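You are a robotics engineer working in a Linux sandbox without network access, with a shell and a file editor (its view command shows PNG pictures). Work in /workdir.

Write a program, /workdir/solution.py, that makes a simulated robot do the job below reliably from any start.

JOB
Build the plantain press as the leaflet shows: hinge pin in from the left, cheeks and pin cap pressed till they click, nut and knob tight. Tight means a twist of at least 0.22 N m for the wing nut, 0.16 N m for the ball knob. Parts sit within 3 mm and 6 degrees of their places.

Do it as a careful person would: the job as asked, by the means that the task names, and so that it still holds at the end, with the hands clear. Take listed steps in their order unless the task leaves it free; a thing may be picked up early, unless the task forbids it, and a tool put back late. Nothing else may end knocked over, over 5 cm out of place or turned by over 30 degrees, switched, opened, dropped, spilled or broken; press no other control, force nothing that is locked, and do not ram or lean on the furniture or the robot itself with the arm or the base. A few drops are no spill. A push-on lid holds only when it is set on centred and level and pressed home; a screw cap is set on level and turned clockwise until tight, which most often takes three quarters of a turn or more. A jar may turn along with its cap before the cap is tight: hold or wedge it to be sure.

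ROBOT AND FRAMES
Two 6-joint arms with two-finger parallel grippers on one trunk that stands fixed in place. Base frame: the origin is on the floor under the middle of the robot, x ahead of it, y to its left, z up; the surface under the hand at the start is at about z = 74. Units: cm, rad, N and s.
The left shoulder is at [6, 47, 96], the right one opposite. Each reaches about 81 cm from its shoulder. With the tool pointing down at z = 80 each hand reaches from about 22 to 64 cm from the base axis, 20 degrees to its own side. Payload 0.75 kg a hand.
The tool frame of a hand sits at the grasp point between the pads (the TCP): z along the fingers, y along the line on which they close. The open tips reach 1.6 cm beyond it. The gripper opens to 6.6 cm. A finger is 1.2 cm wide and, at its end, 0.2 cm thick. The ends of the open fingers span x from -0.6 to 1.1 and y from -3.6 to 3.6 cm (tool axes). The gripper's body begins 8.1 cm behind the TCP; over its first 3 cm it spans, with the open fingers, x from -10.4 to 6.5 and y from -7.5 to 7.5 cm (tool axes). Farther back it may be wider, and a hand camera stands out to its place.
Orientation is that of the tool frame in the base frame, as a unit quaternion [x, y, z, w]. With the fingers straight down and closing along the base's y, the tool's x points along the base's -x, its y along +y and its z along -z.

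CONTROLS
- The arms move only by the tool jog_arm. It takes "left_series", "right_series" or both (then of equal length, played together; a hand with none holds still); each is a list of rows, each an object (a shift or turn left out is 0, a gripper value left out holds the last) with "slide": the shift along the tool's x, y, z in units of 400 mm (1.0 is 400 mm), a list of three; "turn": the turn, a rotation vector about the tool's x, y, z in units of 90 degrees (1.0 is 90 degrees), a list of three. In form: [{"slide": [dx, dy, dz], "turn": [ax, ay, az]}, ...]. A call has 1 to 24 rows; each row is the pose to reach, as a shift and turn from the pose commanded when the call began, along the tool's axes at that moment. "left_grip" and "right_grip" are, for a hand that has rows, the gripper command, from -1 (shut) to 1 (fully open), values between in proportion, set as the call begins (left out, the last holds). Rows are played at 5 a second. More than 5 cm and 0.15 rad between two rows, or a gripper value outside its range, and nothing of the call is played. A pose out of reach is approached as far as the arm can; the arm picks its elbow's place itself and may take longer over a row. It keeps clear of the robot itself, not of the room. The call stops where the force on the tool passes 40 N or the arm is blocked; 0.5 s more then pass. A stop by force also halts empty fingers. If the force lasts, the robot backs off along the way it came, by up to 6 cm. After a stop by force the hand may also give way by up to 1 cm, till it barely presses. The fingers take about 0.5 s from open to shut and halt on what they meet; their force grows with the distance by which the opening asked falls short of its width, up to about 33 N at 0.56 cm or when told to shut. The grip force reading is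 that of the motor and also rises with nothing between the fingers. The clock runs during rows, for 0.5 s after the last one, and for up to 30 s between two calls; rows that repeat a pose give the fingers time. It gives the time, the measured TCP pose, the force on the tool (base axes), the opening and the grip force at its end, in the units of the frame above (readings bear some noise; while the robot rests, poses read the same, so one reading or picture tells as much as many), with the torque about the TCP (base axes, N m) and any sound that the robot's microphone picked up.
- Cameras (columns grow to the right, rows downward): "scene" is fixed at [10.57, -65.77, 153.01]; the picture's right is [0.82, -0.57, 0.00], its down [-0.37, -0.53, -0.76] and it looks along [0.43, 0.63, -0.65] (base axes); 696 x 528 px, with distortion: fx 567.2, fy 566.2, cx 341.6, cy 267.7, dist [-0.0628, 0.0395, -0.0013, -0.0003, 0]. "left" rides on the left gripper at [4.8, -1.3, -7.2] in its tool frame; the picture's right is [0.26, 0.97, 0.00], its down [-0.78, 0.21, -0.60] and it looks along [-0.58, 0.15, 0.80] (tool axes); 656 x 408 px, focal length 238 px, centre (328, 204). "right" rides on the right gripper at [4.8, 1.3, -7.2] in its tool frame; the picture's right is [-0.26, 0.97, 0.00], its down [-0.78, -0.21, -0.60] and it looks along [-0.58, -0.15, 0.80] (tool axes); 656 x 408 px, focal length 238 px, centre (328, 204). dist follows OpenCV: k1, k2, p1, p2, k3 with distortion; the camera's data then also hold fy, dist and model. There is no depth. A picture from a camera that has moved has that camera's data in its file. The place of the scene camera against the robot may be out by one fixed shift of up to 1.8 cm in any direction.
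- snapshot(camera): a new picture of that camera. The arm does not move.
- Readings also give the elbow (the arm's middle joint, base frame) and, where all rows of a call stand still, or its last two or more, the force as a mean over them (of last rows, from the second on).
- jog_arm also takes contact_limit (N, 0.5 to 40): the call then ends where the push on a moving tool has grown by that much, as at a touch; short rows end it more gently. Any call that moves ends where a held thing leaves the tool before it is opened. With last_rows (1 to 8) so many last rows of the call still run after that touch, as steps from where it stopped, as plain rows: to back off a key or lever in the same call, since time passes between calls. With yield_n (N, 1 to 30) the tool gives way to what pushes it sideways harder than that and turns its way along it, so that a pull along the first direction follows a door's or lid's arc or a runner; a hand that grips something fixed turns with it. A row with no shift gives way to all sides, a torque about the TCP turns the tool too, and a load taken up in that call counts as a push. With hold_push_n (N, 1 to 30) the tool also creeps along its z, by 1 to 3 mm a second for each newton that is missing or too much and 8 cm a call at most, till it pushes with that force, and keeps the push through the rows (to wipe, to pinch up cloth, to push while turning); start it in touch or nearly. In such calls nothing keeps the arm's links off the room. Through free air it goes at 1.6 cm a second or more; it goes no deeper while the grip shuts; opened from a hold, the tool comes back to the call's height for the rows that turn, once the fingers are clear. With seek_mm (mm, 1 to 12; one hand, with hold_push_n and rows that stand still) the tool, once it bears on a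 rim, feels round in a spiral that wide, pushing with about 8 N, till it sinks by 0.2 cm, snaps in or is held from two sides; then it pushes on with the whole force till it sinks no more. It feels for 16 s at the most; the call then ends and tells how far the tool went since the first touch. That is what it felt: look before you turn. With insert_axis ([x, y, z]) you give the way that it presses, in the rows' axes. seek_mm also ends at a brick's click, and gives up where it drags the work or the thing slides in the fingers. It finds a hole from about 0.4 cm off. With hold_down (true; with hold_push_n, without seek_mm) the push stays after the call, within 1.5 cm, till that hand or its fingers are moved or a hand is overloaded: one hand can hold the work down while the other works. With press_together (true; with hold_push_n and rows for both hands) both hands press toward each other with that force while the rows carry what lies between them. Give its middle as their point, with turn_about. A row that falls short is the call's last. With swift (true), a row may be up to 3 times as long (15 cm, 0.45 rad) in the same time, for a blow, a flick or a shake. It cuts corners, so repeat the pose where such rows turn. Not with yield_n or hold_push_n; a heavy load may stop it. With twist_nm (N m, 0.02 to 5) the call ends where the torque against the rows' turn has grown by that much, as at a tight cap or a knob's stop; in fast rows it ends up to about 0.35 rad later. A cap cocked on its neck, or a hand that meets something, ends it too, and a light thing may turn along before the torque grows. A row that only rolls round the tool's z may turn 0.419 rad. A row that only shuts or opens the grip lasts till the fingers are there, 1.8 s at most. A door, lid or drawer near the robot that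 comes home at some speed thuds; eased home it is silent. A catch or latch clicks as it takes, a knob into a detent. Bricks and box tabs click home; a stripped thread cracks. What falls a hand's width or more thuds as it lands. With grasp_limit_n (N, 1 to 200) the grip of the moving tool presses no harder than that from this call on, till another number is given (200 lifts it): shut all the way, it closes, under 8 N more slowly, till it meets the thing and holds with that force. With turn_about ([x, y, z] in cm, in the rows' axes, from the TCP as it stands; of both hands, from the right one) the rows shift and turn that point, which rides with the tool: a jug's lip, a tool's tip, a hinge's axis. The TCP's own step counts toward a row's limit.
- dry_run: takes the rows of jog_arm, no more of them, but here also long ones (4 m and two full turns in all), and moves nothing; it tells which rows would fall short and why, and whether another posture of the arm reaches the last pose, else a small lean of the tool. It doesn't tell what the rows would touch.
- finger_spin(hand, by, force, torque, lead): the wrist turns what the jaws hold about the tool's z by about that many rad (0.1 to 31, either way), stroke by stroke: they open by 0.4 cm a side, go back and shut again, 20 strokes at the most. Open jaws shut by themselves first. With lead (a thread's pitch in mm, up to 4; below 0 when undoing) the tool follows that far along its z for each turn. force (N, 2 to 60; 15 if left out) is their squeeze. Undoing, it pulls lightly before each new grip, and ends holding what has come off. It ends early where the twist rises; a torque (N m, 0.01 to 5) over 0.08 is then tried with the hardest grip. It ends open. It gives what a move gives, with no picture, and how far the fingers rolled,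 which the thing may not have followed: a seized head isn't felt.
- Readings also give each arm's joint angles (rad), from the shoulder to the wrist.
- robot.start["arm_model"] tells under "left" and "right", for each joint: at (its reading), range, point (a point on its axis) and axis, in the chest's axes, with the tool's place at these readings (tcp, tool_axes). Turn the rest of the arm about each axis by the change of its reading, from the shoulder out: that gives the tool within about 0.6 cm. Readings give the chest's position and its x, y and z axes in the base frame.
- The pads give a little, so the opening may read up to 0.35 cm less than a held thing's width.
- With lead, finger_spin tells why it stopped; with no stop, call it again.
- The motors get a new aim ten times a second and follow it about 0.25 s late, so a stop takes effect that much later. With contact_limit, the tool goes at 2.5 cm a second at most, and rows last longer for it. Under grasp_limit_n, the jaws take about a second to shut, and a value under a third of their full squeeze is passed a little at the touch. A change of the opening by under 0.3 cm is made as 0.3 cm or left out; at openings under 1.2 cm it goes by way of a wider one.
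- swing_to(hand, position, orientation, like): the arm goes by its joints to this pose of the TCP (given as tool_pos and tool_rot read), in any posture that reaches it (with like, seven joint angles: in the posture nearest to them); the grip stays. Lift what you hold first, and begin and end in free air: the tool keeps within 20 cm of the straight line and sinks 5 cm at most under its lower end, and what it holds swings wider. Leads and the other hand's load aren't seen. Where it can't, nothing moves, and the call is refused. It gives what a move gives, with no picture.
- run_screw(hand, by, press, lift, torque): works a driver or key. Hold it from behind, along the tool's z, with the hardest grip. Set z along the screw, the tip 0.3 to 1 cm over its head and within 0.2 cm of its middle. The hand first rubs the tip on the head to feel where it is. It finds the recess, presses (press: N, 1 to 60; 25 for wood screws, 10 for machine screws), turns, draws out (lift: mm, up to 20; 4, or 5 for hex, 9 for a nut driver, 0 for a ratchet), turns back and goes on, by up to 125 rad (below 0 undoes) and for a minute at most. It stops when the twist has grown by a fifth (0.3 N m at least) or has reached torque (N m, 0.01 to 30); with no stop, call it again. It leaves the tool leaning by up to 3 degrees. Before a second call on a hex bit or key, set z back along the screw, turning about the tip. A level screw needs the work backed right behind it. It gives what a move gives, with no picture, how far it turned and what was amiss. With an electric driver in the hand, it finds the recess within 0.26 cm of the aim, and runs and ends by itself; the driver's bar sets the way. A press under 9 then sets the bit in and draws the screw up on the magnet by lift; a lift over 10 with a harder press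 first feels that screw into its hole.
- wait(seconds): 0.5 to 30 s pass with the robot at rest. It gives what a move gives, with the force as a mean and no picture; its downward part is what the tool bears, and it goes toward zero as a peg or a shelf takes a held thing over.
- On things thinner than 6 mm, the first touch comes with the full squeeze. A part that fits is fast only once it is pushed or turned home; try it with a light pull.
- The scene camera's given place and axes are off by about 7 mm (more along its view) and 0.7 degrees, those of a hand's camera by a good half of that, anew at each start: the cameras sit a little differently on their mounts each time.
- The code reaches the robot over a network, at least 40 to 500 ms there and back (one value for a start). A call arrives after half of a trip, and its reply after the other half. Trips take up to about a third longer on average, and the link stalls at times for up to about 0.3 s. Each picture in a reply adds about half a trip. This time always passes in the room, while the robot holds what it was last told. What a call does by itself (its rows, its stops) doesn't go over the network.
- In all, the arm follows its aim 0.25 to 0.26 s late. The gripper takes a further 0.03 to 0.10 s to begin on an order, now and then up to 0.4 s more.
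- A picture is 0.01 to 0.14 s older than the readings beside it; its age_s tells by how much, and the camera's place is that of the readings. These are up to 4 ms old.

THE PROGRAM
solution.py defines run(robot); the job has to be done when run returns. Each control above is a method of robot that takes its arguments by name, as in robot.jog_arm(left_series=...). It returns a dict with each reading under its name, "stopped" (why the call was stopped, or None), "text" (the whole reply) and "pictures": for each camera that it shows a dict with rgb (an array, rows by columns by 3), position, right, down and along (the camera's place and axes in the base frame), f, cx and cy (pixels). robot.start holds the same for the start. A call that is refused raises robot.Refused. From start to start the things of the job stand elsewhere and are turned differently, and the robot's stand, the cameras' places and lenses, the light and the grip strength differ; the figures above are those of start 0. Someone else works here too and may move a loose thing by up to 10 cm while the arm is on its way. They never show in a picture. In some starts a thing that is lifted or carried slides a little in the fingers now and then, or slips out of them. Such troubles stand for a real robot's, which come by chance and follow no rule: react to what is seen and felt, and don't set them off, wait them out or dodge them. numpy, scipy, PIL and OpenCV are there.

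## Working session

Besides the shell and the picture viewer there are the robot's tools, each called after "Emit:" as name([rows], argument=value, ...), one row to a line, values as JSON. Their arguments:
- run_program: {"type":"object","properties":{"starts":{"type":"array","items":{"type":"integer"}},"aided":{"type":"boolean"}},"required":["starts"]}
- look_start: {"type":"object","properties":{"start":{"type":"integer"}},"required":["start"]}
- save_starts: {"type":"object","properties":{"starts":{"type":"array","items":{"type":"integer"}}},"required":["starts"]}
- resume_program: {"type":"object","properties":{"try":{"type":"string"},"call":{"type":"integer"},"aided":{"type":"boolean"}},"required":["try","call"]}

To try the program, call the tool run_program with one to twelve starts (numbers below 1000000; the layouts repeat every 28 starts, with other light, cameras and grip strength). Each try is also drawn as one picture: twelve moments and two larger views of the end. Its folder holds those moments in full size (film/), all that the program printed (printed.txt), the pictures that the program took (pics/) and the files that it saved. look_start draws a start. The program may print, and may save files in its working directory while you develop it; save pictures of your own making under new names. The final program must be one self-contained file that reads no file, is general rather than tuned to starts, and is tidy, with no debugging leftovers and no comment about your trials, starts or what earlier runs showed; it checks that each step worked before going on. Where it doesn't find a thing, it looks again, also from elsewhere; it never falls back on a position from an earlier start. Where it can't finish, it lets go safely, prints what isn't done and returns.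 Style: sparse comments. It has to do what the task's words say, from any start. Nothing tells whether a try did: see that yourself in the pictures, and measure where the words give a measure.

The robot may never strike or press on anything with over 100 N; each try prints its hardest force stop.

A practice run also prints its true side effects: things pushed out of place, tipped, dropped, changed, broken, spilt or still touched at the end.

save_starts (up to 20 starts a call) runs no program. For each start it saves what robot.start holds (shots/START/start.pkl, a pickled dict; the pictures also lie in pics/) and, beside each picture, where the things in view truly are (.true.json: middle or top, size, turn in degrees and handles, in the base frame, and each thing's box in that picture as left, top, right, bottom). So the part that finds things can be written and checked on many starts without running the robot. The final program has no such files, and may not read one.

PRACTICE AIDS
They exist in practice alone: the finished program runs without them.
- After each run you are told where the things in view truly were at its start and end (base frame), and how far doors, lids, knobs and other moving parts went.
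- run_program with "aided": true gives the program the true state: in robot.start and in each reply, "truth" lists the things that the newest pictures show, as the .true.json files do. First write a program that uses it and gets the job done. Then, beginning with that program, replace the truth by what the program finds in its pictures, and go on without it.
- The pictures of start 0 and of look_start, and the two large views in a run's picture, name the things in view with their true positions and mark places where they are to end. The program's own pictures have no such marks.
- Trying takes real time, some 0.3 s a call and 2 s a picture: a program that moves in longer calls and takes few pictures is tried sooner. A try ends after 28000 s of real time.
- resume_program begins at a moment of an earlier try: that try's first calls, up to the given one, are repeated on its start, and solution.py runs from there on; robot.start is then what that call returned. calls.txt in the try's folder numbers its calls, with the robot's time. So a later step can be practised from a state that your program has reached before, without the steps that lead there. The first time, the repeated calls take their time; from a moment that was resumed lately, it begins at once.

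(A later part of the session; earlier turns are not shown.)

Emit:
run_program(starts=[92,93,94,95,96,97,98,99,100,101,102,103])

```text
start 92: the program ran to its end; ended at 1155 s after 720 calls; force stops 0; side effects: none; picture: runs/079_start92/film.png
truly, at the start (base frame, cm): press base middle [57.8, 11.0, 75.2], turned -87.0 degrees; lever stop middle [38.8, 40.6, 77.7], turned -84.0 degrees; cup mould middle [55.5, 30.3, 76.6], turned -84.0 degrees; punch middle [41.1, 28.8, 78.8], turned -84.0 degrees; press lever middle [54.2, -18.8, 78.1], turned -84.0 degrees; hinge pin middle [46.6, 38.3, 76.8], turned 6.0 degrees; thick washer middle [45.7, -11.2, 76.3], turned -84.0 degrees; hinge cheek middle [54.0, 44.7, 79.4], turned -84.0 degrees; hinge cheek middle [54.6, 38.7, 79.4], turned -84.0 degrees; pin cap middle [44.9, -4.7, 76.2], turned 6.0 degrees; wing nut middle [53.1, -5.3, 76.3], turned -84.0 degrees; ball knob middle [60.7, -6.0, 77.7], turned -84.0 degrees; press board middle [47.4, 35.4, 75.4], turned -84.0 degrees; lever board middle [53.7, -11.3, 75.4], turned -84.0 degrees
truly, at the end (base frame, cm): press base middle [36.4, 8.6, 75.2], turned -89.0 degrees; cup mould middle [37.4, 8.5, 77.1], turned -87.0 degrees; punch middle [37.5, 8.5, 80.6], turned 178.0 degrees; press lever middle [35.4, 8.4, 81.8], turned -89.0 degrees; hinge pin middle [44.9, 8.8, 81.0], turned -178.0 degrees; thick washer middle [37.5, 8.5, 82.3], turned -70.0 degrees; hinge cheek middle [44.8, 11.3, 79.0], turned -89.0 degrees; hinge cheek middle [44.9, 6.1, 79.0], turned -89.0 degrees; pin cap middle [45.0, 4.4, 81.0], turned 1.0 degrees; wing nut middle [37.5, 8.5, 83.6], turned 147.0 degrees; ball knob middle [25.7, 8.3, 84.6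], turned -71.0 degrees; press board middle [47.3, 35.5, 75.4], turned -84.0 degrees; lever board middle [53.7, -11.3, 75.4], turned -84.0 degrees

start 93: the program ran to its end; ended at 1054 s after 654 calls; force stops 0; side effects: none; picture: runs/079_start93/film.png
truly, at the start (base frame, cm): press base middle [55.2, 8.9, 75.2], turned -89.0 degrees; lever stop middle [48.8, 36.6, 77.7], turned -80.0 degrees; cup mould middle [66.2, 27.7, 76.6], turned -80.0 degrees; punch middle [52.0, 25.0, 78.8], turned -80.0 degrees; press lever middle [48.2, -22.6, 78.1], turned -117.0 degrees; hinge pin middle [56.7, 34.9, 76.8], turned 10.0 degrees; thick washer middle [45.2, -11.5, 76.3], turned -117.0 degrees; hinge cheek middle [63.6, 41.9, 79.4], turned -80.0 degrees; hinge cheek middle [64.7, 36.0, 79.4], turned -80.0 degrees; pin cap middle [48.1, -5.7, 76.2], turned -26.0 degrees; wing nut middle [54.6, -10.7, 76.3], turned -117.0 degrees; ball knob middle [60.7, -15.4, 77.7], turned -117.0 degrees; lever board middle [51.9, -16.0, 75.4], turned -117.0 degrees; press board middle [57.8, 32.2, 75.4], turned -80.0 degrees
truly, at the end (base frame, cm): press base middle [35.0, 8.1, 75.2], turned -89.0 degrees; cup mould middle [36.0, 8.1, 77.1], turned -127.0 degrees; punch middle [36.1, 8.1, 80.6], turned 177.0 degrees; press lever middle [33.9, 8.0, 81.8], turned -89.0 degrees; hinge pin middle [43.5, 8.2, 80.9], turned -179.0 degrees; thick washer middle [36.0, 8.0, 82.3], turned -93.0 degrees; hinge cheek middle [43.5, 10.8, 79.0], turned -90.0 degrees; hinge cheek middle [43.5, 5.6, 79.0], turned -89.0 degrees; pin cap middle [43.6, 3.8, 80.9], turned 1.0 degrees; wing nut middle [36.1, 8.1, 83.6], turned 168.0 degrees; ball knob middle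 [24.3, 7.9, 84.6], turned -70.0 degrees; press board middle [57.5, 32.2, 75.4], turned -79.0 degrees; lever board middle [51.8, -16.0, 75.4], turned -117.0 degrees

start 94: the program ran to its end; ended at 1176 s after 694 calls; force stops 0; side effects: none; picture: runs/079_start94/film.png
truly, at the start (base frame, cm): press base middle [54.9, 12.4, 75.2], turned -88.0 degrees; lever stop middle [43.7, 40.3, 77.7], turned -81.0 degrees; cup mould middle [61.0, 31.0, 76.6], turned -81.0 degrees; punch middle [46.7, 28.6, 78.8], turned -81.0 degrees; press lever middle [53.7, -20.2, 78.1], turned -66.0 degrees; hinge pin middle [51.6, 38.5, 76.8], turned 9.0 degrees; thick washer middle [43.3, -15.7, 76.3], turned -66.0 degrees; hinge cheek middle [58.6, 45.3, 79.4], turned -81.0 degrees; hinge cheek middle [59.6, 39.4, 79.4], turned -81.0 degrees; pin cap middle [40.6, -9.7, 76.2], turned 25.0 degrees; wing nut middle [48.5, -7.8, 76.3], turned -66.0 degrees; ball knob middle [56.0, -6.1, 77.7], turned -66.0 degrees; lever board middle [51.0, -13.3, 75.4], turned -66.0 degrees; press board middle [52.6, 35.7, 75.4], turned -81.0 degrees
truly, at the end (base frame, cm): press base middle [37.3, 10.4, 75.2], turned -87.0 degrees; lever stop middle [31.8, 10.0, 77.5], turned -126.0 degrees; cup mould middle [38.3, 10.4, 77.1], turned -106.0 degrees; punch middle [38.3, 10.4, 80.6], turned -178.0 degrees; press lever middle [36.2, 10.3, 81.8], turned -87.0 degrees; hinge pin middle [45.8, 10.9, 80.9], turned -176.0 degrees; thick washer middle [38.3, 10.4, 82.3], turned -68.0 degrees; hinge cheek middle [45.6, 13.5, 79.0], turned -87.0 degrees; hinge cheek middle [45.9, 8.3, 79.0], turned -86.0 degrees; pin cap middle [46.1, 6.5, 80.9], turned 4.0 degrees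; wing nut middle [38.3, 10.4, 83.6], turned 150.0 degrees; ball knob middle [26.5, 9.8, 84.6], turned -50.0 degrees; press board middle [52.5, 35.7, 75.4], turned -80.0 degrees; lever board middle [50.8, -13.4, 75.4], turned -65.0 degrees

start 95: the program ran to its end; ended at 1146 s after 687 calls; force stops 0; side effects: none; picture: runs/079_start95/film.png
truly, at the start (base frame, cm): press base middle [52.1, 11.1, 75.2], turned -82.0 degrees; lever stop middle [46.2, 40.7, 77.7], turned -90.0 degrees; cup mould middle [61.7, 28.6, 76.6], turned -90.0 degrees; punch middle [47.2, 28.7, 78.8], turned -90.0 degrees; press lever middle [53.3, -18.3, 78.1], turned -92.0 degrees; hinge pin middle [53.6, 37.6, 76.8], turned 0.0 degrees; thick washer middle [46.0, -9.5, 76.3], turned -92.0 degrees; hinge cheek middle [61.7, 43.1, 79.4], turned -90.0 degrees; hinge cheek middle [61.7, 37.1, 79.4], turned -90.0 degrees; pin cap middle [46.2, -3.0, 76.2], turned -2.0 degrees; wing nut middle [54.1, -4.8, 76.3], turned -92.0 degrees; ball knob middle [61.6, -6.6, 77.7], turned -92.0 degrees; lever board middle [53.9, -10.8, 75.4], turned -92.0 degrees; press board middle [54.2, 34.7, 75.4], turned -90.0 degrees
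truly, at the end (base frame, cm): press base middle [37.0, 9.9, 75.2], turned -84.0 degrees; lever stop middle [31.6, 9.2, 77.5], turned -141.0 degrees; cup mould middle [38.0, 9.9, 77.1], turned -101.0 degrees; punch middle [38.0, 10.0, 80.6], turned -177.0 degrees; press lever middle [35.9, 9.8, 81.8], turned -83.0 degrees; hinge pin middle [45.4, 10.9, 80.9], turned 6.0 degrees; thick washer middle [38.0, 10.0, 82.3], turned -85.0 degrees; hinge cheek middle [45.1, 13.4, 79.0], turned -83.0 degrees; hinge cheek middle [45.7, 8.2, 79.0], turned -83.0 degrees; pin cap middle [45.9, 6.5, 80.9], turned 6.0 degrees; wing nut middle [38.0, 10.0, 83.6], turned 160.0 degrees; ball knob middle [26.3, 8.6, 84.6], turned -66.0 degrees; press board middle [54.0, 34.7, 75.4], turned -90.0 degrees; lever board middle [53.8, -10.9, 75.4], turned -92.0 degrees

start 96: the program ran to its end; ended at 1145 s after 715 calls; force stops 0; side effects: none; picture: runs/079_start96/film.png
truly, at the start (base frame, cm): press base middle [52.2, 8.7, 75.2], turned -98.0 degrees; lever stop middle [42.0, 42.7, 77.7], turned -100.0 degrees; cup mould middle [55.1, 28.2, 76.6], turned -100.0 degrees; punch middle [40.9, 30.8, 78.8], turned -100.0 degrees; press lever middle [56.7, -21.0, 78.1], turned -88.0 degrees; hinge pin middle [48.8, 38.4, 76.8], turned -10.0 degrees; thick washer middle [48.7, -12.8, 76.3], turned -88.0 degrees; hinge cheek middle [57.7, 42.4, 79.4], turned -100.0 degrees; hinge cheek middle [56.6, 36.5, 79.4], turned -100.0 degrees; pin cap middle [48.5, -6.3, 76.2], turned 2.0 degrees; wing nut middle [56.5, -7.5, 76.3], turned -88.0 degrees; ball knob middle [64.1, -8.8, 77.7], turned -88.0 degrees; press board middle [48.8, 35.4, 75.4], turned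 -100.0 degrees; lever board middle [56.8, -13.5, 75.4], turned -88.0 degrees
truly, at the end (base frame, cm): press base middle [37.6, 6.5, 75.2], turned -98.0 degrees; lever stop middle [32.2, 7.2, 77.5], turned -137.0 degrees; cup mould middle [38.6, 6.3, 77.1], turned -96.0 degrees; punch middle [38.7, 6.3, 80.6], turned -100.0 degrees; press lever middle [36.6, 6.6, 81.8], turned -98.0 degrees; hinge pin middle [46.1, 5.4, 81.0], turned -8.0 degrees; thick washer middle [38.7, 6.3, 82.3], turned -79.0 degrees; hinge cheek middle [46.4, 8.0, 79.0], turned -97.0 degrees; hinge cheek middle [45.7, 2.8, 79.0], turned -98.0 degrees; pin cap middle [45.5, 1.1, 81.0], turned -8.0 degrees; wing nut middle [38.7, 6.3, 83.6], turned 159.0 degrees; ball knob middle [27.0, 7.9, 84.6], turned -61.0 degrees; press board middle [48.7, 35.4, 75.4], turned -100.0 degrees; lever board middle [56.7, -13.6, 75.4], turned -88.0 degrees
Trouble: the punch is not where it was

start 97: the program ran to its end; ended at 1170 s after 669 calls; force stops 0; side effects: none; picture: runs/079_start97/film.png
truly, at the start (base frame, cm): press base middle [52.4, 11.5, 75.2], turned -93.0 degrees; lever stop middle [39.4, 38.6, 77.7], turned -81.0 degrees; cup mould middle [56.7, 29.3, 76.6], turned -81.0 degrees; punch middle [42.3, 27.0, 78.8], turned -81.0 degrees; press lever middle [54.2, -22.4, 78.1], turned -101.0 degrees; hinge pin middle [47.3, 36.8, 76.8], turned 9.0 degrees; thick washer middle [48.4, -12.6, 76.3], turned -101.0 degrees; hinge cheek middle [54.3, 43.6, 79.4], turned -81.0 degrees; hinge cheek middle [55.3, 37.7, 79.4], turned -81.0 degrees; pin cap middle [49.6, -6.2, 76.2], turned -11.0 degrees; wing nut middle [57.2, -9.2, 76.3], turned -101.0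 degrees; ball knob middle [64.2, -12.1, 77.7], turned -101.0 degrees; lever board middle [56.0, -15.1, 75.4], turned -101.0 degrees; press board middle [48.3, 34.0, 75.4], turned -81.0 degrees
truly, at the end (base frame, cm): press base middle [35.0, 7.9, 75.2], turned -93.0 degrees; lever stop middle [29.5, 8.1, 77.5], turned -133.0 degrees; cup mould middle [36.0, 7.7, 77.1], turned -91.0 degrees; punch middle [36.1, 7.7, 80.5], turned 174.0 degrees; press lever middle [34.0, 7.8, 81.8], turned -93.0 degrees; hinge pin middle [43.5, 7.5, 80.9], turned 177.0 degrees; thick washer middle [36.1, 7.7, 82.3], turned -95.0 degrees; hinge cheek middle [43.6, 10.0, 79.0], turned -93.0 degrees; hinge cheek middle [43.4, 4.8, 79.0], turned -93.0 degrees; pin cap middle [43.3, 3.1, 80.9], turned -3.0 degrees; wing nut middle [36.1, 7.7, 83.6], turned 165.0 degrees; ball knob middle [24.3, 8.3, 84.6], turned -55.0 degrees; press board middle [48.3, 34.0, 75.4], turned -81.0 degrees; lever board middle [55.8, -15.2, 75.4], turned -101.0 degrees

start 98: the program ran to its end; ended at 1202 s after 719 calls; force stops 0; side effects: none; picture: runs/079_start98/film.png
truly, at the start (base frame, cm): press base middle [53.7, 12.0, 75.2], turned -93.0 degrees; lever stop middle [42.5, 41.7, 77.7], turned -89.0 degrees; cup mould middle [58.1, 29.9, 76.6], turned -89.0 degrees; punch middle [43.6, 29.7, 78.8], turned -89.0 degrees; press lever middle [44.8, -20.4, 78.1], turned -103.0 degrees; hinge pin middle [50.0, 38.7, 76.8], turned 1.0 degrees; thick washer middle [39.3, -10.4, 76.3], turned -103.0 degrees; hinge cheek middle [57.9, 44.4, 79.4], turned -89.0 degrees; hinge cheek middle [58.0, 38.4, 79.4], turned -89.0 degrees; pin cap middle [40.7, -4.1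, 76.2], turned -12.0 degrees; wing nut middle [48.2, -7.3, 76.3], turned -103.0 degrees; ball knob middle [55.2, -10.5, 77.7], turned -103.0 degrees; press board middle [50.6, 35.8, 75.4], turned -89.0 degrees; lever board middle [46.8, -13.2, 75.4], turned -103.0 degrees
truly, at the end (base frame, cm): press base middle [36.0, 9.0, 75.2], turned -92.0 degrees; lever stop middle [30.5, 9.2, 77.5], turned -152.0 degrees; cup mould middle [37.0, 8.9, 77.1], turned -91.0 degrees; punch middle [37.1, 8.9, 80.6], turned 175.0 degrees; press lever middle [35.0, 9.0, 81.8], turned -93.0 degrees; hinge pin middle [44.5, 8.8, 80.9], turned 177.0 degrees; thick washer middle [37.0, 8.9, 82.3], turned -93.0 degrees; hinge cheek middle [44.6, 11.2, 79.0], turned -93.0 degrees; hinge cheek middle [44.4, 6.0, 79.0], turned -93.0 degrees; pin cap middle [44.3, 4.4, 80.9], turned -2.0 degrees; wing nut middle [37.1, 8.9, 83.6], turned 149.0 degrees; ball knob middle [25.3, 9.4, 84.6], turned -55.0 degrees; press board middle [50.4, 35.8, 75.4], turned -89.0 degrees; lever board middle [46.8, -13.3, 75.4], turned -103.0 degrees

start 99: the program ran to its end; ended at 1156 s after 683 calls; force stops 0; side effects: none; picture: runs/079_start99/film.png
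truly, at the start (base frame, cm): press base middle [56.0, 9.6, 75.2], turned -96.0 degrees; lever stop middle [50.6, 45.3, 77.7], turned -115.0 degrees; cup mould middle [59.6, 27.9, 76.6], turned -115.0 degrees; punch middle [46.5, 34.0, 78.8], turned -115.0 degrees; press lever middle [47.9, -21.8, 78.1], turned -107.0 degrees; hinge pin middle [56.1, 39.3, 76.8], turned -25.0 degrees; thick washer middle [42.9, -11.4, 76.3], turned -107.0 degrees; hinge cheek middle [65.7, 41.0, 79.4], turned -115.0 degrees; hinge cheek middle [63.2, 35.6, 79.4], turned -115.0 degrees; pin cap middle [44.8, -5.2, 76.2], turned -16.0 degrees; wing nut middle [52.0, -8.9, 76.3], turned -107.0 degrees; ball knob middle [58.8, -12.5, 77.7], turned -107.0 degrees; press board middle [55.4, 36.5, 75.4], turned -115.0 degrees; lever board middle [50.3, -14.7, 75.4], turned -107.0 degrees
truly, at the end (base frame, cm): press base middle [36.4, 8.5, 75.2], turned -97.0 degrees; cup mould middle [37.3, 8.3, 77.1], turned -132.0 degrees; punch middle [37.5, 8.3, 80.6], turned -98.0 degrees; press lever middle [35.3, 8.5, 81.8], turned -97.0 degrees; hinge pin middle [44.9, 7.5, 80.9], turned -7.0 degrees; thick washer middle [37.5, 8.3, 82.3], turned -97.0 degrees; hinge cheek middle [45.1, 10.1, 79.0], turned -97.0 degrees; hinge cheek middle [44.5, 4.9, 79.0], turned -96.0 degrees; pin cap middle [44.4, 3.2, 80.9], turned -7.0 degrees; wing nut middle [37.5, 8.3, 83.6], turned 164.0 degrees; ball knob middle [25.8, 9.6, 84.6], turned -59.0 degrees; press board middle [54.9, 36.6, 75.4], turned -114.0 degrees; lever board middle [50.2, -14.8, 75.4], turned -106.0 degrees

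start 100: the program ran to its end; ended at 1133 s after 695 calls; force stops 0; side effects: none; picture: runs/079_start100/film.png
truly, at the start (base frame, cm): press base middle [51.6, 9.9, 75.2], turned -87.0 degrees; lever stop middle [43.9, 39.1, 77.7], turned -74.0 degrees; cup mould middle [62.1, 31.9, 76.6], turned -74.0 degrees; punch middle [48.2, 27.8, 78.8], turned -74.0 degrees; press lever middle [47.5, -21.7, 78.1], turned -109.0 degrees; hinge pin middle [51.9, 38.2, 76.8], turned 16.0 degrees; thick washer middle [42.9, -11.2, 76.3], turned -109.0 degrees; hinge cheek middle [58.0, 45.8, 79.4], turned -74.0 degrees; hinge cheek middle [59.7, 40.0, 79.4], turned -74.0 degrees; pin cap middle [45.0, -5.0, 76.2], turned -18.0 degrees; wing nut middle [52.1, -9.0, 76.3], turned -109.0 degrees; ball knob middle [58.8, -12.8, 77.7], turned -109.0 degrees; lever board middle [50.2, -14.7, 75.4], turned -109.0 degrees; press board middle [53.2, 35.5, 75.4], turned -74.0 degrees
truly, at the end (base frame, cm): press base middle [36.0, 9.5, 75.2], turned -88.0 degrees; lever stop middle [30.5, 9.3, 77.5], turned -129.0 degrees; cup mould middle [36.9, 9.5, 77.1], turned -88.0 degrees; punch middle [36.9, 9.6, 80.6], turned -180.0 degrees; press lever middle [34.8, 9.6, 81.8], turned -88.0 degrees; hinge pin middle [44.5, 9.8, 80.9], turned -178.0 degrees; thick washer middle [37.0, 9.6, 82.3], turned -109.0 degrees; hinge cheek middle [44.4, 12.4, 79.0], turned -88.0 degrees; hinge cheek middle [44.5, 7.2, 79.0], turned -89.0 degrees; pin cap middle [44.6, 5.4, 80.9], turned 2.0 degrees; wing nut middle [37.0, 9.6, 83.6], turned 152.0 degrees; ball knob middle [25.2, 9.3, 84.6], turned -91.0 degrees; press board middle [53.1, 35.5, 75.4], turned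 -74.0 degrees; lever board middle [50.1, -14.7, 75.4], turned -109.0 degrees
Trouble: the nut is not tight

start 101: the program ran to its end; ended at 1370 s after 699 calls; force stops 0; side effects: none; picture: runs/079_start101/film.png
truly, at the start (base frame, cm): press base middle [54.0, 11.7, 75.2], turned -92.0 degrees; lever stop middle [50.3, 39.9, 77.7], turned -74.0 degrees; cup mould middle [68.5, 32.6, 76.6], turned -74.0 degrees; punch middle [54.6, 28.7, 78.8], turned -74.0 degrees; press lever middle [49.8, -22.8, 78.1], turned -104.0 degrees; hinge pin middle [58.3, 39.0, 76.8], turned 16.0 degrees; thick washer middle [44.4, -12.7, 76.3], turned -104.0 degrees; hinge cheek middle [64.5, 46.6, 79.4], turned -74.0 degrees; hinge cheek middle [66.2, 40.8, 79.4], turned -74.0 degrees; pin cap middle [46.0, -6.4, 76.2], turned -14.0 degrees; wing nut middle [53.4, -9.8, 76.3], turned -104.0 degrees; ball knob middle [60.3, -13.1, 77.7], turned -104.0 degrees; lever board middle [51.9, -15.7, 75.4], turned -104.0 degrees; press board middle [59.6, 36.4, 75.4], turned -74.0 degrees
truly, at the end (base frame, cm): press base middle [34.9, 7.8, 75.2], turned -93.0 degrees; lever stop middle [29.5, 8.1, 77.5], turned -133.0 degrees; cup mould middle [35.9, 7.8, 77.1], turned -108.0 degrees; punch middle [36.0, 7.8, 80.6], turned 173.0 degrees; press lever middle [33.8, 8.0, 81.8], turned -93.0 degrees; hinge pin middle [43.4, 7.5, 80.9], turned 177.0 degrees; thick washer middle [36.0, 7.9, 82.3], turned -91.0 degrees; hinge cheek middle [43.6, 10.0, 79.0], turned -93.0 degrees; hinge cheek middle [43.3, 4.8, 79.0], turned -93.0 degrees; pin cap middle [43.2, 3.1, 80.9], turned 177.0 degrees; wing nut middle [36.0, 7.8, 83.6], turned 156.0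 degrees; ball knob middle [24.2, 8.5, 84.6], turned -53.0 degrees; press board middle [59.4, 36.4, 75.4], turned -74.0 degrees; lever board middle [51.7, -15.8, 75.4], turned -104.0 degrees

start 102: the program ran to its end; ended at 1115 s after 684 calls; force stops 0; side effects: none; picture: runs/079_start102/film.png
truly, at the start (base frame, cm): press base middle [51.4, 9.4, 75.2], turned -102.0 degrees; lever stop middle [40.6, 40.7, 77.7], turned -91.0 degrees; cup mould middle [55.8, 28.4, 76.6], turned -91.0 degrees; punch middle [41.3, 28.7, 78.8], turned -91.0 degrees; press lever middle [48.6, -21.6, 78.1], turned -92.0 degrees; hinge pin middle [47.9, 37.5, 76.8], turned -1.0 degrees; thick washer middle [41.2, -12.9, 76.3], turned -92.0 degrees; hinge cheek middle [56.0, 36.9, 79.4], turned -91.0 degrees; pin cap middle [41.4, -6.4, 76.2], turned -1.0 degrees; wing nut middle [49.3, -8.1, 76.3], turned -92.0 degrees; ball knob middle [56.8, -9.9, 77.7], turned -92.0 degrees; lever board middle [49.2, -14.1, 75.4], turned -92.0 degrees; press leaflet middle [76.8, -12.1, 87.3], turned -89.0 degrees; press board middle [48.4, 34.5, 75.4], turned -91.0 degrees
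truly, at the end (base frame, cm): press base middle [36.8, 10.0, 75.2], turned -101.0 degrees; lever stop middle [31.5, 11.1, 77.5], turned -140.0 degrees; cup mould middle [37.8, 9.7, 77.1], turned -100.0 degrees; punch middle [37.9, 9.7, 80.6], turned -105.0 degrees; press lever middle [35.8, 10.1, 81.8], turned -101.0 degrees; hinge pin middle [45.2, 8.4, 80.9], turned -11.0 degrees; thick washer middle [37.8, 9.7, 82.3], turned -46.0 degrees; hinge cheek middle [45.7, 10.9, 79.0], turned -101.0 degrees; hinge cheek middle [44.7, 5.8, 79.0], turned -101.0 degrees; pin cap middle [44.3, 4.1, 80.9], turned -11.0 degrees; wing nut middle [37.9, 9.7, 83.6], turned 154.0 degrees; ball knob middle [26.3, 12.0, 84.6], turned -64.0 degrees; press board middle [48.4, 34.5, 75.4], turned -91.0 degrees; lever board middle [49.0, -14.2, 75.4], turned -92.0 degrees

start 103: the program ran to its end; ended at 1509 s after 736 calls; force stops 0; side effects: none; picture: runs/079_start103/film.png
truly, at the start (base frame, cm): press base middle [52.3, 8.9, 75.2], turned -88.0 degrees; lever stop middle [42.9, 42.3, 77.7], turned -110.0 degrees; cup mould middle [53.3, 25.7, 76.6], turned -110.0 degrees; punch middle [39.7, 30.7, 78.8], turned -110.0 degrees; press lever middle [47.0, -21.7, 78.1], turned -82.0 degrees; hinge pin middle [48.8, 36.8, 76.8], turned -20.0 degrees; thick washer middle [38.3, -14.3, 76.3], turned -82.0 degrees; hinge cheek middle [58.3, 39.3, 79.4], turned -110.0 degrees; hinge cheek middle [56.2, 33.7, 79.4], turned -110.0 degrees; pin cap middle [37.4, -7.9, 76.2], turned 8.0 degrees; wing nut middle [45.5, -8.3, 76.3], turned -82.0 degrees; ball knob middle [53.1, -8.8, 77.7], turned -82.0 degrees; press board middle [48.3, 33.9, 75.4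], turned -110.0 degrees; lever board middle [46.3, -14.2, 75.4], turned -82.0 degrees
truly, at the end (base frame, cm): press base middle [35.0, 5.8, 75.2], turned -90.0 degrees; lever stop middle [29.5, 5.7, 77.5], turned -170.0 degrees; cup mould middle [36.0, 5.7, 77.1], turned -106.0 degrees; punch middle [36.1, 5.7, 80.6], turned 180.0 degrees; press lever middle [33.9, 5.7, 81.8], turned -90.0 degrees; hinge pin middle [43.5, 5.8, 80.9], turned -179.0 degrees; thick washer middle [36.0, 5.7, 82.3], turned -74.0 degrees; hinge cheek middle [43.5, 8.4, 79.0], turned -90.0 degrees; hinge cheek middle [43.5, 3.2, 79.0], turned -90.0 degrees; pin cap middle [43.5, 1.4, 80.9], turned 1.0 degrees; wing nut middle [36.1, 5.7, 83.6], turned 146.0 degrees; ball knob middle [24.3, 5.7, 84.6], turned -52.0 degrees; press board middle [48.2, 34.0, 75.4], turned -110.0 degrees; lever board middle [46.3, -14.3, 75.4], turned -82.0 degrees
Trouble: the cap is not where it was
```

```bash
cd /workdir; for r in runs/079_*; do echo "== $r $(grep -c 'slacken' $r/notes.txt) slacken; $(grep -c 'heard' $r/notes.txt) sounds"; grep "TROUBLE\|GAVE\|FAIL\| punch [0-9-]\|thud\|crack" $r/notes.txt | cut -c1-130; grep -B1 "checkpoint spun" $r/notes.txt | grep -v "checkpoint\|^--" | cut -c1-120; grep "find stop" $r/notes.txt | tail -1 | cut -c1-120;  done
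```

```text
== runs/079_start100 0 slacken; 3 sounds
[164 263s v52] grip punch 0.33 0 0.29
[168 272s v53] find punch 0.94 [-0.01 -0.02  0.01  0.06 -0.21  0.08]
[170 274s v54] find punch 0.93 [ 0.   -0.01  0.02  0.09 -0.32  0.35]
[194 317s v61] find punch 0.9 [  0.01  -0.05   0.05  -0.21  -0.41 -89.98]
[346 588s v110] find punch 0.98 [ -0.09  -0.06  -0.     0.01  -0.01 -90.01]
[348 591s v111] find punch 0.95 [ -0.05  -0.02  -0.     0.02  -0.01 -90.02]
[370 627s v119] find punch 0.98 [ -0.1   -0.06  -0.     0.03  -0.02 -90.02]
[372 630s v120] find punch 0.96 [ -0.09  -0.04  -0.     0.04  -0.01 -90.06]
[406 695s v128] TROUBLE the nut is not tight
[544 899s v146] punch 6.5 3.72
[567 921s v156] punch 3.72 1.08
[398 677s v126] spin 1980.18 60 0.13 0 1.19 -132.76 -0.08 0.4
[509 861s v131] tighten -204.05 5.0 0.6 0.49 1.64 -17.38 0.12 -1.4
[674 1100s v167] tighten 484.98 5.0 0.57 0.44 3.54 -4.11 0.02 2.2
[164 263s v52] find stop 1.0 [ -0.03   0.04   0.04  -0.04  -0.1  -39.88]
== runs/079_start101 0 slacken; 3 sounds
[169 339s v54] grip punch 0.27 0 0.33
[173 350s v55] find punch 0.93 [-0.01 -0.04  0.01  0.1  -0.2  -0.02]
[175 353s v56] find punch 0.97 [-0.01 -0.05  0.02  0.26 -0.34  0.21]
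[194 395s v63] find punch 0.93 [  0.03  -0.2    0.06  -0.17  -0.33 -89.76]
[360 739s v116] find punch 1.0 [ -0.13   0.03   0.    -0.02  -0.05 -89.76]
[362 742s v117] find punch 1.0 [ -0.1    0.07   0.    -0.02  -0.07 -89.76]
[390 796s v125] find punch 0.97 [ -0.09   0.03   0.    -0.01  -0.06 -89.74]
[392 800s v126] find punch 0.95 [ -0.1    0.05   0.    -0.01  -0.07 -89.69]
[561 1105s v147] punch 6.5 2.39
[525 1053s v132] tighten -450.63 5.0 0.59 0.49 1.71 -17.03 0.13 -4.5
[675 1325s v158] tighten 346.67 5.0 0.66 0.56 3.49 -4.59 -0.06 3.6
[169 339s v54] find stop 1.0 [ -0.03   0.03   0.07  -0.08  -0.14 -39.66]
== runs/079_start102 0 slacken; 3 sounds
[171 273s v53] grip punch 0.14 0 0.3
[174 280s v54] find punch 0.9 [-0.03 -0.01  0.    0.08 -0.19  0.26]
[176 282s v55] find punch 0.91 [-0.01 -0.01  0.01  0.21 -0.34  0.47]
[200 319s v62] find punch 0.9 [ 0.11 -0.08  0.04 -0.01 -0.24  0.25]
[367 618s v113] find punch 0.93 [-0.01 -0.01 -0.   -0.   -0.04  0.3 ]
[369 620s v114] find punch 0.98 [-0.02 -0.   -0.    0.   -0.05  0.29]
[392 658s v122] find punch 0.93 [-0.03 -0.04 -0.    0.   -0.06  0.3 ]
[394 661s v123] find punch 0.74 [-0.01  0.01 -0.    0.01 -0.05  0.32]
[553 901s v144] punch 6.5 1.89
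[518 864s v129] tighten -283.56 5.0 0.57 0.47 1.63 -13.57 -0.0 -4.8
[664 1085s v155] tighten 419.98 8.4 1.09 0.98 3.54 6.49 -0.04 3.6
[171 273s v53] find stop 1.0 [ -0.03  -0.01   0.04  -0.05  -0.01 -40.02]
== runs/079_start103 0 slacken; 3 sounds
[181 362s v53] grip punch 0.0 0 0.26
[185 371s v54] find punch 0.87 [-0.01 -0.02  0.    0.2  -0.24 -0.05]
[187 374s v55] find punch 0.84 [-0.   -0.02  0.    0.22 -0.49  0.21]
[206 416s v62] find punch 0.9 [  0.03  -0.04   0.06  -0.12  -0.36 -89.62]
[335 689s v99] TROUBLE the cap is not where it was
[407 873s v117] find punch 1.0 [  0.06   0.01   0.    -0.01  -0.01 -89.59]
[409 876s v118] find punch 1.0 [  0.06   0.01   0.    -0.01  -0.01 -89.54]
[434 930s v127] find punch 1.0 [  0.06   0.05   0.    -0.02  -0.03 -89.53]
[436 934s v128] find punch 1.0 [  0.06   0.05   0.    -0.03  -0.04 -89.57]
[584 1216s v150] punch 6.5 2.8
[602 1242s v158] punch 2.8 0.11
[549 1163s v135] tighten 92.61 5.0 0.6 0.49 1.7 -33.54 0.16 -1.9
[710 1459s v169] tighten 342.81 5.0 0.78 0.68 3.47 -3.67 -0.01 2.9
[181 362s v53] find stop 1.0 [ -0.01  -0.02   0.08   0.06   0.01 -80.06]
== runs/079_start92 0 slacken; 3 sounds
[175 286s v55] grip punch 0.22 0 0.3
[179 294s v56] find punch 0.88 [-0.02 -0.01  0.01  0.08 -0.17  0.13]
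[181 296s v57] find punch 0.94 [-0.01 -0.01  0.02  0.23 -0.2   0.06]
[201 331s v64] find punch 0.93 [  0.09  -0.11   0.08  -0.21  -0.25 -89.35]
[383 641s v126] find punch 0.95 [ -0.1   -0.08  -0.     0.01  -0.02 -89.31]
[385 643s v127] find punch 0.83 [ -0.09  -0.07  -0.     0.02  -0.02 -89.35]
[409 681s v135] find punch 0.86 [ -0.12  -0.09  -0.     0.03  -0.02 -89.33]
[411 684s v136] find punch 0.8 [ -0.11  -0.08  -0.     0.03  -0.02 -89.3 ]
[582 942s v158] punch 6.5 4.01
[602 960s v167] punch 4.01 0.85
[541 896s v143] tighten -505.79 5.0 0.56 0.47 1.63 -19.36 0.05 -3.1
[709 1137s v178] tighten 473.65 5.0 0.91 0.83 3.51 1.68 -0.1 1.6
[175 286s v55] find stop 1.0 [ -0.05   0.03   0.13  -0.13  -0.2  -40.  ]
== runs/079_start93 0 slacken; 3 sounds
[159 256s v53] grip punch 0.26 0 0.28
[163 265s v54] find punch 0.94 [-0.01 -0.01  0.01  0.08 -0.16  0.06]
[165 267s v55] find punch 0.9 [-0.   -0.02  0.02  0.13 -0.33 -0.02]
[187 305s v62] find punch 0.9 [  0.05  -0.11   0.11  -0.1   -0.47 -89.73]
[348 587s v111] find punch 0.98 [  0.07  -0.06  -0.     0.    -0.   -89.75]
[350 589s v112] find punch 0.98 [  0.03  -0.05  -0.     0.01  -0.01 -89.73]
[372 624s v120] find punch 0.95 [  0.05  -0.05  -0.     0.01  -0.   -89.75]
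[374 627s v121] find punch 0.85 [  0.06  -0.    -0.     0.03  -0.01 -89.74]
[528 855s v143] punch 6.5 2.04
[493 818s v128] tighten -129.17 5.0 0.57 0.48 1.69 -4.95 0.07 -3.9
[643 1036s v154] tighten 202.35 5.0 1.07 0.99 3.55 3.08 -0.01 4.2
[159 256s v53] find stop 1.0 [ -0.04   0.03   0.08  -0.03  -0.18 -40.1 ]
== runs/079_start94 0 slacken; 3 sounds
[166 284s v53] grip punch 0.23 0 0.29
[170 293s v54] find punch 0.93 [-0.02 -0.03  0.    0.17 -0.14  0.11]
[172 295s v55] find punch 0.97 [ 0.   -0.02  0.01  0.16 -0.27  0.32]
[196 338s v62] find punch 0.92 [ -0.02  -0.08   0.05  -0.17  -0.08 -89.78]
[352 628s v111] find punch 0.97 [  0.07  -0.     0.    -0.03  -0.01 -89.76]
[354 631s v112] find punch 0.88 [  0.11   0.     0.    -0.03  -0.03 -89.84]
[383 681s v120] find punch 0.87 [ -0.    -0.03   0.    -0.02  -0.04 -89.86]
[385 684s v121] find punch 0.89 [ -0.01  -0.05   0.    -0.02  -0.04 -89.86]
[535 922s v142] punch 6.5 3.39
[562 953s v152] punch 3.39 0.96
[497 876s v127] tighten 26.38 5.0 0.58 0.49 1.63 -19.92 0.06 -4.3
[672 1141s v163] tighten 473.76 5.0 0.64 0.55 3.48 1.28 -0.01 1.5
[166 284s v53] find stop 1.0 [  0.02  -0.07   0.02   0.13   0.13 -39.91]
== runs/079_start95 0 slacken; 3 sounds
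[170 276s v52] grip punch 0.12 0 0.22
[174 284s v53] find punch 0.88 [-0.02 -0.02  0.    0.14 -0.23 -0.02]
[176 287s v54] find punch 0.85 [-0.   -0.04  0.01  0.12 -0.37  0.2 ]
[197 324s v61] find punch 0.93 [  0.13  -0.21   0.06  -0.14  -0.26 -90.18]
[378 646s v113] find punch 0.9 [  0.    -0.07   0.    -0.02  -0.04 -90.2 ]
[380 649s v114] find punch 0.87 [  0.05  -0.02   0.    -0.02  -0.03 -90.25]
[402 686s v122] find punch 0.93 [  0.02  -0.04   0.    -0.01  -0.03 -90.26]
[404 688s v123] find punch 0.91 [  0.05  -0.02   0.    -0.01  -0.01 -90.25]
[556 925s v144] punch 6.5 2.28
[519 882s v129] tighten -130.62 5.0 0.55 0.45 1.61 -3.54 -0.03 -2.7
[664 1109s v155] tighten 435.62 5.0 0.86 0.76 3.5 -19.35 0.0 2.9
[170 276s v52] find stop 1.0 [  0.     0.02  -0.01  -0.05  -0.06 -59.93]
== runs/079_start96 0 slacken; 3 sounds
[177 282s v56] grip punch 0.04 0 0.39
[180 289s v57] find punch 0.93 [-0.01 -0.03  0.    0.16 -0.22  0.15]
[182 291s v58] find punch 0.08 [ 0.03  0.13  0.01  0.03 -0.2   0.15]
[182 291s v58] TROUBLE the punch is not where it was
[182 291s v58] checkpoint trouble punch 0
[190 302s v59] spot punch 0 0.81 [43.25 36.45 78.83]
[200 330s v61] locate punch 0 0.9 [  42.92   36.4    75.23    0.23   -1.03 -101.51]
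[200 330s v61] spot punch 0 0.4 [51.86 28.8  78.53]
[200 330s v61] spot punch 0 0.25 [44.46 40.6  78.53]
[200 330s v61] grip punch 0.0 0 0.39
[203 345s v62] find punch 0.95 [  0.63   5.55   0.03   0.48  -0.7  -91.33]
[205 347s v63] find punch 0.94 [  0.62   5.57   0.05   0.48  -0.52 -90.97]
[229 383s v70] find punch 0.89 [ -0.04  -0.03   0.09   0.31  -0.04 -89.38]
[393 664s v119] find punch 0.95 [  0.08  -0.05   0.    -0.     0.   -89.38]
[395 666s v120] find punch 0.97 [  0.1   -0.04   0.    -0.01   0.   -89.4 ]
[422 709s v128] find punch 0.86 [  0.08  -0.03   0.    -0.01  -0.   -89.42]
[424 712s v129] find punch 0.83 [  0.11   0.01   0.    -0.02   0.02 -89.42]
[561 916s v150] punch 6.5 3.64
[585 937s v161] punch 3.64 1.42
[523 874s v135] tighten 250.46 5.0 0.57 0.46 1.69 -16.76 0.18 -2.4
[694 1113s v172] tighten 313.39 7.7 0.66 0.56 3.5 -12.59 -0.01 1.9
[177 282s v56] find stop 1.0 [  0.02  -0.02   0.07   0.09   0.01 -39.82]
== runs/079_start97 0 slacken; 3 sounds
[171 296s v53] grip punch 0.28 0 0.33
[175 306s v54] find punch 0.95 [-0.01 -0.02  0.01  0.01 -0.1   0.14]
[177 309s v55] find punch 0.91 [-0.02 -0.04  0.02  0.15 -0.27  0.39]
[196 345s v62] find punch 0.85 [  0.    -0.08   0.07  -0.14  -0.39 -89.72]
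[357 647s v111] find punch 0.98 [  0.03  -0.03   0.    -0.    -0.   -89.72]
[359 650s v112] find punch 0.89 [  0.05  -0.     0.    -0.01  -0.01 -89.71]
[388 699s v120] find punch 0.78 [  0.04  -0.03   0.    -0.    -0.01 -89.74]
[390 702s v121] find punch 0.71 [  0.05  -0.01  -0.     0.    -0.01 -89.73]
[529 929s v142] punch 6.5 2.17
[495 889s v127] tighten 218.35 5.0 0.57 0.48 1.61 -4.41 0.03 -1.4
[644 1128s v153] tighten 206.27 5.0 0.59 0.49 3.49 -4.03 -0.03 3.6
[171 296s v53] find stop 1.0 [  0.     0.06   0.05  -0.03  -0.09 -40.1 ]
== runs/079_start98 0 slacken; 3 sounds
[172 290s v53] grip punch 0.13 0 0.34
[176 299s v54] find punch 0.9 [-0.01 -0.03  0.    0.12 -0.25  0.24]
[178 301s v55] find punch 0.87 [-0.01 -0.05 -0.    0.27 -0.51  0.44]
[198 336s v62] find punch 0.91 [  0.02  -0.03   0.12  -0.14  -0.4  -89.67]
[360 634s v112] find punch 0.88 [ -0.1   -0.04  -0.     0.02  -0.01 -89.65]
[362 637s v113] find punch 0.95 [ -0.09  -0.03  -0.     0.02  -0.02 -89.63]
[388 679s v121] find punch 0.94 [ -0.07  -0.07  -0.     0.02  -0.01 -89.67]
[390 682s v122] find punch 0.81 [ -0.05  -0.06  -0.     0.02  -0.01 -89.7 ]
[547 926s v143] punch 6.5 3.02
[568 948s v152] punch 3.02 0.82
[511 885s v128] tighten -140.15 5.0 0.6 0.51 1.64 -19.07 0.07 -3.5
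[681 1143s v164] tighten 388.51 5.0 0.51 0.42 3.49 -5.34 -0.05 2.2
[172 290s v53] find stop 1.0 [ -0.01   0.05   0.11  -0.04  -0.17 -60.18]
== runs/079_start99 0 slacken; 3 sounds
[174 301s v55] grip punch 0.01 0 0.41
[178 309s v56] find punch 0.94 [-0.03 -0.03 -0.    0.17 -0.28  0.02]
[180 311s v57] find punch 0.96 [-0.01 -0.03 -0.    0.24 -0.51  0.26]
[204 350s v64] find punch 0.9 [ 0.01  0.01  0.03  0.03 -0.27  0.02]
[348 618s v113] find punch 1.0 [ 0.02  0.01 -0.   -0.   -0.   -0.03]
[350 621s v114] find punch 0.95 [ 0.03  0.02 -0.    0.   -0.   -0.02]
[374 662s v122] find punch 0.95 [-0.   -0.   -0.   -0.   -0.01  0.02]
[376 665s v123] find punch 0.9 [-0.    0.02 -0.    0.01 -0.02  0.01]
[528 904s v144] punch 6.5 3.04
[548 926s v153] punch 3.04 1.13
[493 864s v129] tighten -23.22 6.3 0.59 0.48 1.69 -9.05 0.04 -4.4
[657 1114s v164] tighten 477.48 6.3 1.1 1.0 3.49 -9.36 -0.15 4.6
[174 301s v55] find stop 1.0 [ -0.01   0.02   0.02   0.01  -0.02 -79.9 ]
```

```bash
cd /workdir && awk '/checkpoint in nut/{f=1} /DONE squaring/{f=0} f' runs/079_start100/notes.txt | grep -v "look base" | cut -c1-150 | tail -75 | head -55
```

```text
[457 782s v131] back 0.19 0.05 [ 0.11 -0.01] [0.06 0.1  0.13]
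[459 784s v131] spin 538.47 20 0.12 0.02 1.69 8.0 0.06 -3.3
[460 786s v131] spin 519.41 20 0.12 0.02 1.69 -11.06 0.08 -3.0
[461 787s v131] spin 500.37 20 0.13 0.03 1.69 -30.1 0.1 -3.8
[462 789s v131] spin 481.16 20 0.11 0.01 1.69 -49.31 0.09 -5.1
[463 790s v131] spin 462.02 20 0.09 -0.01 1.68 -68.46 0.1 -3.1
[464 792s v131] spin 442.85 20 0.11 0.01 1.68 -87.62 0.11 -4.5
[465 793s v131] spin 423.63 20 0.11 0.01 1.68 -106.84 0.12 -3.8
[466 794s v131] spin 404.55 20 0.1 0.0 1.68 -125.92 0.14 -4.8
[467 796s v131] spin 385.49 20 0.15 0.05 1.68 -144.99 0.13 -4.4
[468 798s v131] back 0.13 0.06 [-0.1  -0.09] [0.11 0.1  0.15]
[470 801s v131] spin 366.4 20 0.15 0.05 1.68 15.12 0.11 -4.4
[471 803s v131] spin 347.26 20 0.11 0.0 1.68 -4.02 0.13 -3.6
[472 804s v131] spin 327.97 20 0.1 -0.01 1.68 -23.31 0.16 -4.3
[473 806s v131] spin 308.99 20 0.1 -0.01 1.68 -42.29 0.17 -4.5
[474 807s v131] spin 289.68 20 0.15 0.05 1.68 -61.6 0.21 -3.7
[475 808s v131] spin 270.48 20 0.13 0.02 1.68 -80.8 0.22 -4.6
[476 810s v131] spin 251.36 20 0.11 0.0 1.68 -99.92 0.24 -4.9
[477 811s v131] spin 232.33 20 0.11 0.0 1.68 -118.95 0.25 -4.4
[478 813s v131] spin 213.05 20 0.07 -0.04 1.68 -138.23 0.27 -4.1
[479 815s v131] back 0.07 0.07 [0.04 0.04] [0.11 0.11 0.07]
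[481 818s v131] spin 193.77 20 0.1 -0.01 1.68 22.09 0.08 -3.4
[482 820s v131] spin 174.56 20 0.06 -0.05 1.68 2.87 0.13 -3.3
[483 821s v131] spin 155.23 20 0.14 0.04 1.68 -16.46 0.14 -4.5
[484 823s v131] spin 135.66 20 0.08 -0.03 1.68 -36.03 0.16 -4.9
[485 824s v131] spin 116.06 20 0.11 0.0 1.68 -55.63 0.18 -4.2
[486 826s v131] spin 96.75 20 0.11 0.0 1.68 -74.94 0.19 -2.9
[487 827s v131] spin 77.32 20 0.14 0.03 1.67 -94.36 0.19 -3.9
[488 828s v131] spin 57.78 20 0.1 -0.01 1.67 -113.91 0.19 -3.7
[489 830s v131] spin 38.51 20 0.08 -0.03 1.67 -133.18 0.17 -3.4
[490 831s v131] spin 19.36 20 0.15 0.04 1.67 -152.33 0.17 -3.5
[491 834s v131] back 0.01 0.04 [ 0.01 -0.03] [0.1  0.08 0.15]
[493 837s v131] spin 0.19 20 0.1 -0.01 1.67 7.61 0.06 -3.3
[494 838s v131] spin -19.13 20 0.11 0.0 1.67 -11.71 0.07 -4.1
[495 840s v131] spin -38.23 20 0.12 0.01 1.67 -30.81 0.08 -3.9
[496 841s v131] spin -57.49 20 0.12 0.01 1.67 -50.07 0.08 -4.2
[497 842s v131] spin -76.86 20 0.13 0.02 1.67 -69.44 0.07 -4.4
[498 844s v131] spin -96.03 20 0.08 -0.03 1.59 -88.61 0.07 -4.3
[499 845s v131] spin -115.19 20 0.17 0.06 1.58 -107.77 0.07 -3.1
[500 847s v131] tighten -134.28 20 0.22 0.11 1.57 -126.86 0.09 -4.4
[501 848s v131] tighten -148.04 15.0 0.25 0.14 1.57 -140.62 0.11 -4.7
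[502 851s v131] back -0.05 0.04 [-0.08 -0.08] [0.13 0.08 0.17]
[504 854s v131] tighten -162.04 15.0 0.33 0.22 1.58 24.63 0.05 -4.9
[505 855s v131] tighten -175.93 15.0 0.4 0.29 1.59 10.74 0.08 -4.3
[506 856s v131] tighten -185.62 11.2 0.38 0.27 1.61 1.05 0.1 -2.2
[507 858s v131] tighten -196.85 12.6 0.5 0.39 1.63 -10.18 0.1 -2.2
[508 859s v131] tighten -200.4 5.0 0.53 0.42 1.63 -13.73 0.11 -4.8
[509 861s v131] tighten -204.05 5.0 0.6 0.49 1.64 -17.38 0.12 -1.4
[509 861s v131] checkpoint spun nut
[515 872s v132] find lever 0.99 [ 0.    0.22 -0.    0.04 -0.03 -1.9 ]
[516 872s v133] find nut 0.78 [   0.02    0.22   -0.07   -0.03   -2.54 -130.83]
[516 872s v133] checkpoint nut
[516 872s v133] DONE nut
[521 879s v135] nut turned 3.49 0.66 -1.74 0.07 6.6 40.58
[524 882s v137] nut turned 0.51 0.56 -1.66 0.05 6.6 40.73
```

```bash
cd /workdir && for r in runs/079_*; do echo "$r $(awk '/checkpoint in knob/{f=1} f' $r/notes.txt | grep 'spin \|tighten' | tail -7 | awk '{printf "%d:%s ", $5, $8}')"; done; awk '/checkpoint in nut/{f=1} /TROUBLE/{f=0} f' runs/079_start100/notes.txt | cut -c1-150; grep -h "heard" runs/079_start99/notes.txt | cut -c1-200
```

```text
runs/079_start100 570:-0.01 550:0.0 531:-0.01 512:0.01 493:0.24 488:0.26 484:0.44 
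runs/079_start101 402:-0.03 383:0.0 364:0.18 356:0.31 352:0.28 349:0.31 346:0.56 
runs/079_start102 489:-0.03 470:0.05 451:0.03 432:0.25 429:0.29 425:0.2 419:0.98 
runs/079_start103 417:-0.02 398:0.06 379:-0.01 360:0.16 350:0.24 346:0.27 342:0.68 
runs/079_start92 529:-0.02 510:0.05 491:0.23 485:0.27 480:0.26 476:0.3 473:0.83 
runs/079_start93 258:0.02 239:0.01 220:0.19 212:0.26 208:0.25 204:0.26 202:0.99 
runs/079_start94 556:-0.02 537:-0.02 519:0.01 500:0.05 481:0.23 476:0.32 473:0.55 
runs/079_start95 519:0.01 500:-0.02 481:0.03 461:0.09 442:0.25 438:0.31 435:0.76 
runs/079_start96 398:0.01 379:0.0 360:0.0 341:0.02 323:0.25 319:0.21 313:0.56 
runs/079_start97 304:-0.03 285:0.01 266:0.04 247:0.02 228:0.09 209:0.29 206:0.49 
runs/079_start98 473:0.03 454:0.01 434:0.0 415:0.0 396:0.26 392:0.27 388:0.42 
runs/079_start99 547:-0.03 527:0.01 508:0.04 489:0.28 485:0.3 481:0.23 477:1.0 
[382 643s v124] checkpoint in nut
[388 661s v125] look base 0.91
[388 661s v125] find nut 0.9 [ -0.1   -0.03   0.78   0.1   -0.01 -39.47]
[390 664s v126] look base 0.87
[390 664s v126] find nut 0.8 [ -0.1   -0.03   0.77   0.16   0.02 -39.68]
[391 666s v126] above 0.77 [-0.06  0.01 -0.73  0.18  0.06 -0.12]
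[393 669s v126] spin 2157.39 60 0.12 0.02 1.69 -134.92 -0.07 -0.4
[394 672s v126] back 0.75 -0.17 [-0.27 -0.07] [0.1  0.12]
[396 674s v126] spin 2098.17 60 0.07 -0.04 1.31 -14.77 -0.14 0.9
[397 676s v126] spin 2039.21 60 0.11 0.01 1.23 -73.73 -0.12 -0.1
[398 677s v126] spin 1980.18 60 0.13 0 1.19 -132.76 -0.08 0.4
[398 677s v126] checkpoint spun nut
[405 695s v127] look base 0.88
[405 695s v127] find lever 0.96 [-0.03  0.27 -0.    0.02 -0.01 -2.54]
[406 695s v128] look base 0.95
[406 695s v128] find nut 0.83 [ -0.11   0.3    0.63  -0.4    0.46 -88.35]
[85 149s v27] DONE ROBOT jog_arm ['heard: snap']
[119 205s v37] DONE ROBOT jog_arm ['heard: snap']
[330 579s v108] DONE ROBOT jog_arm ['heard: snap']
```

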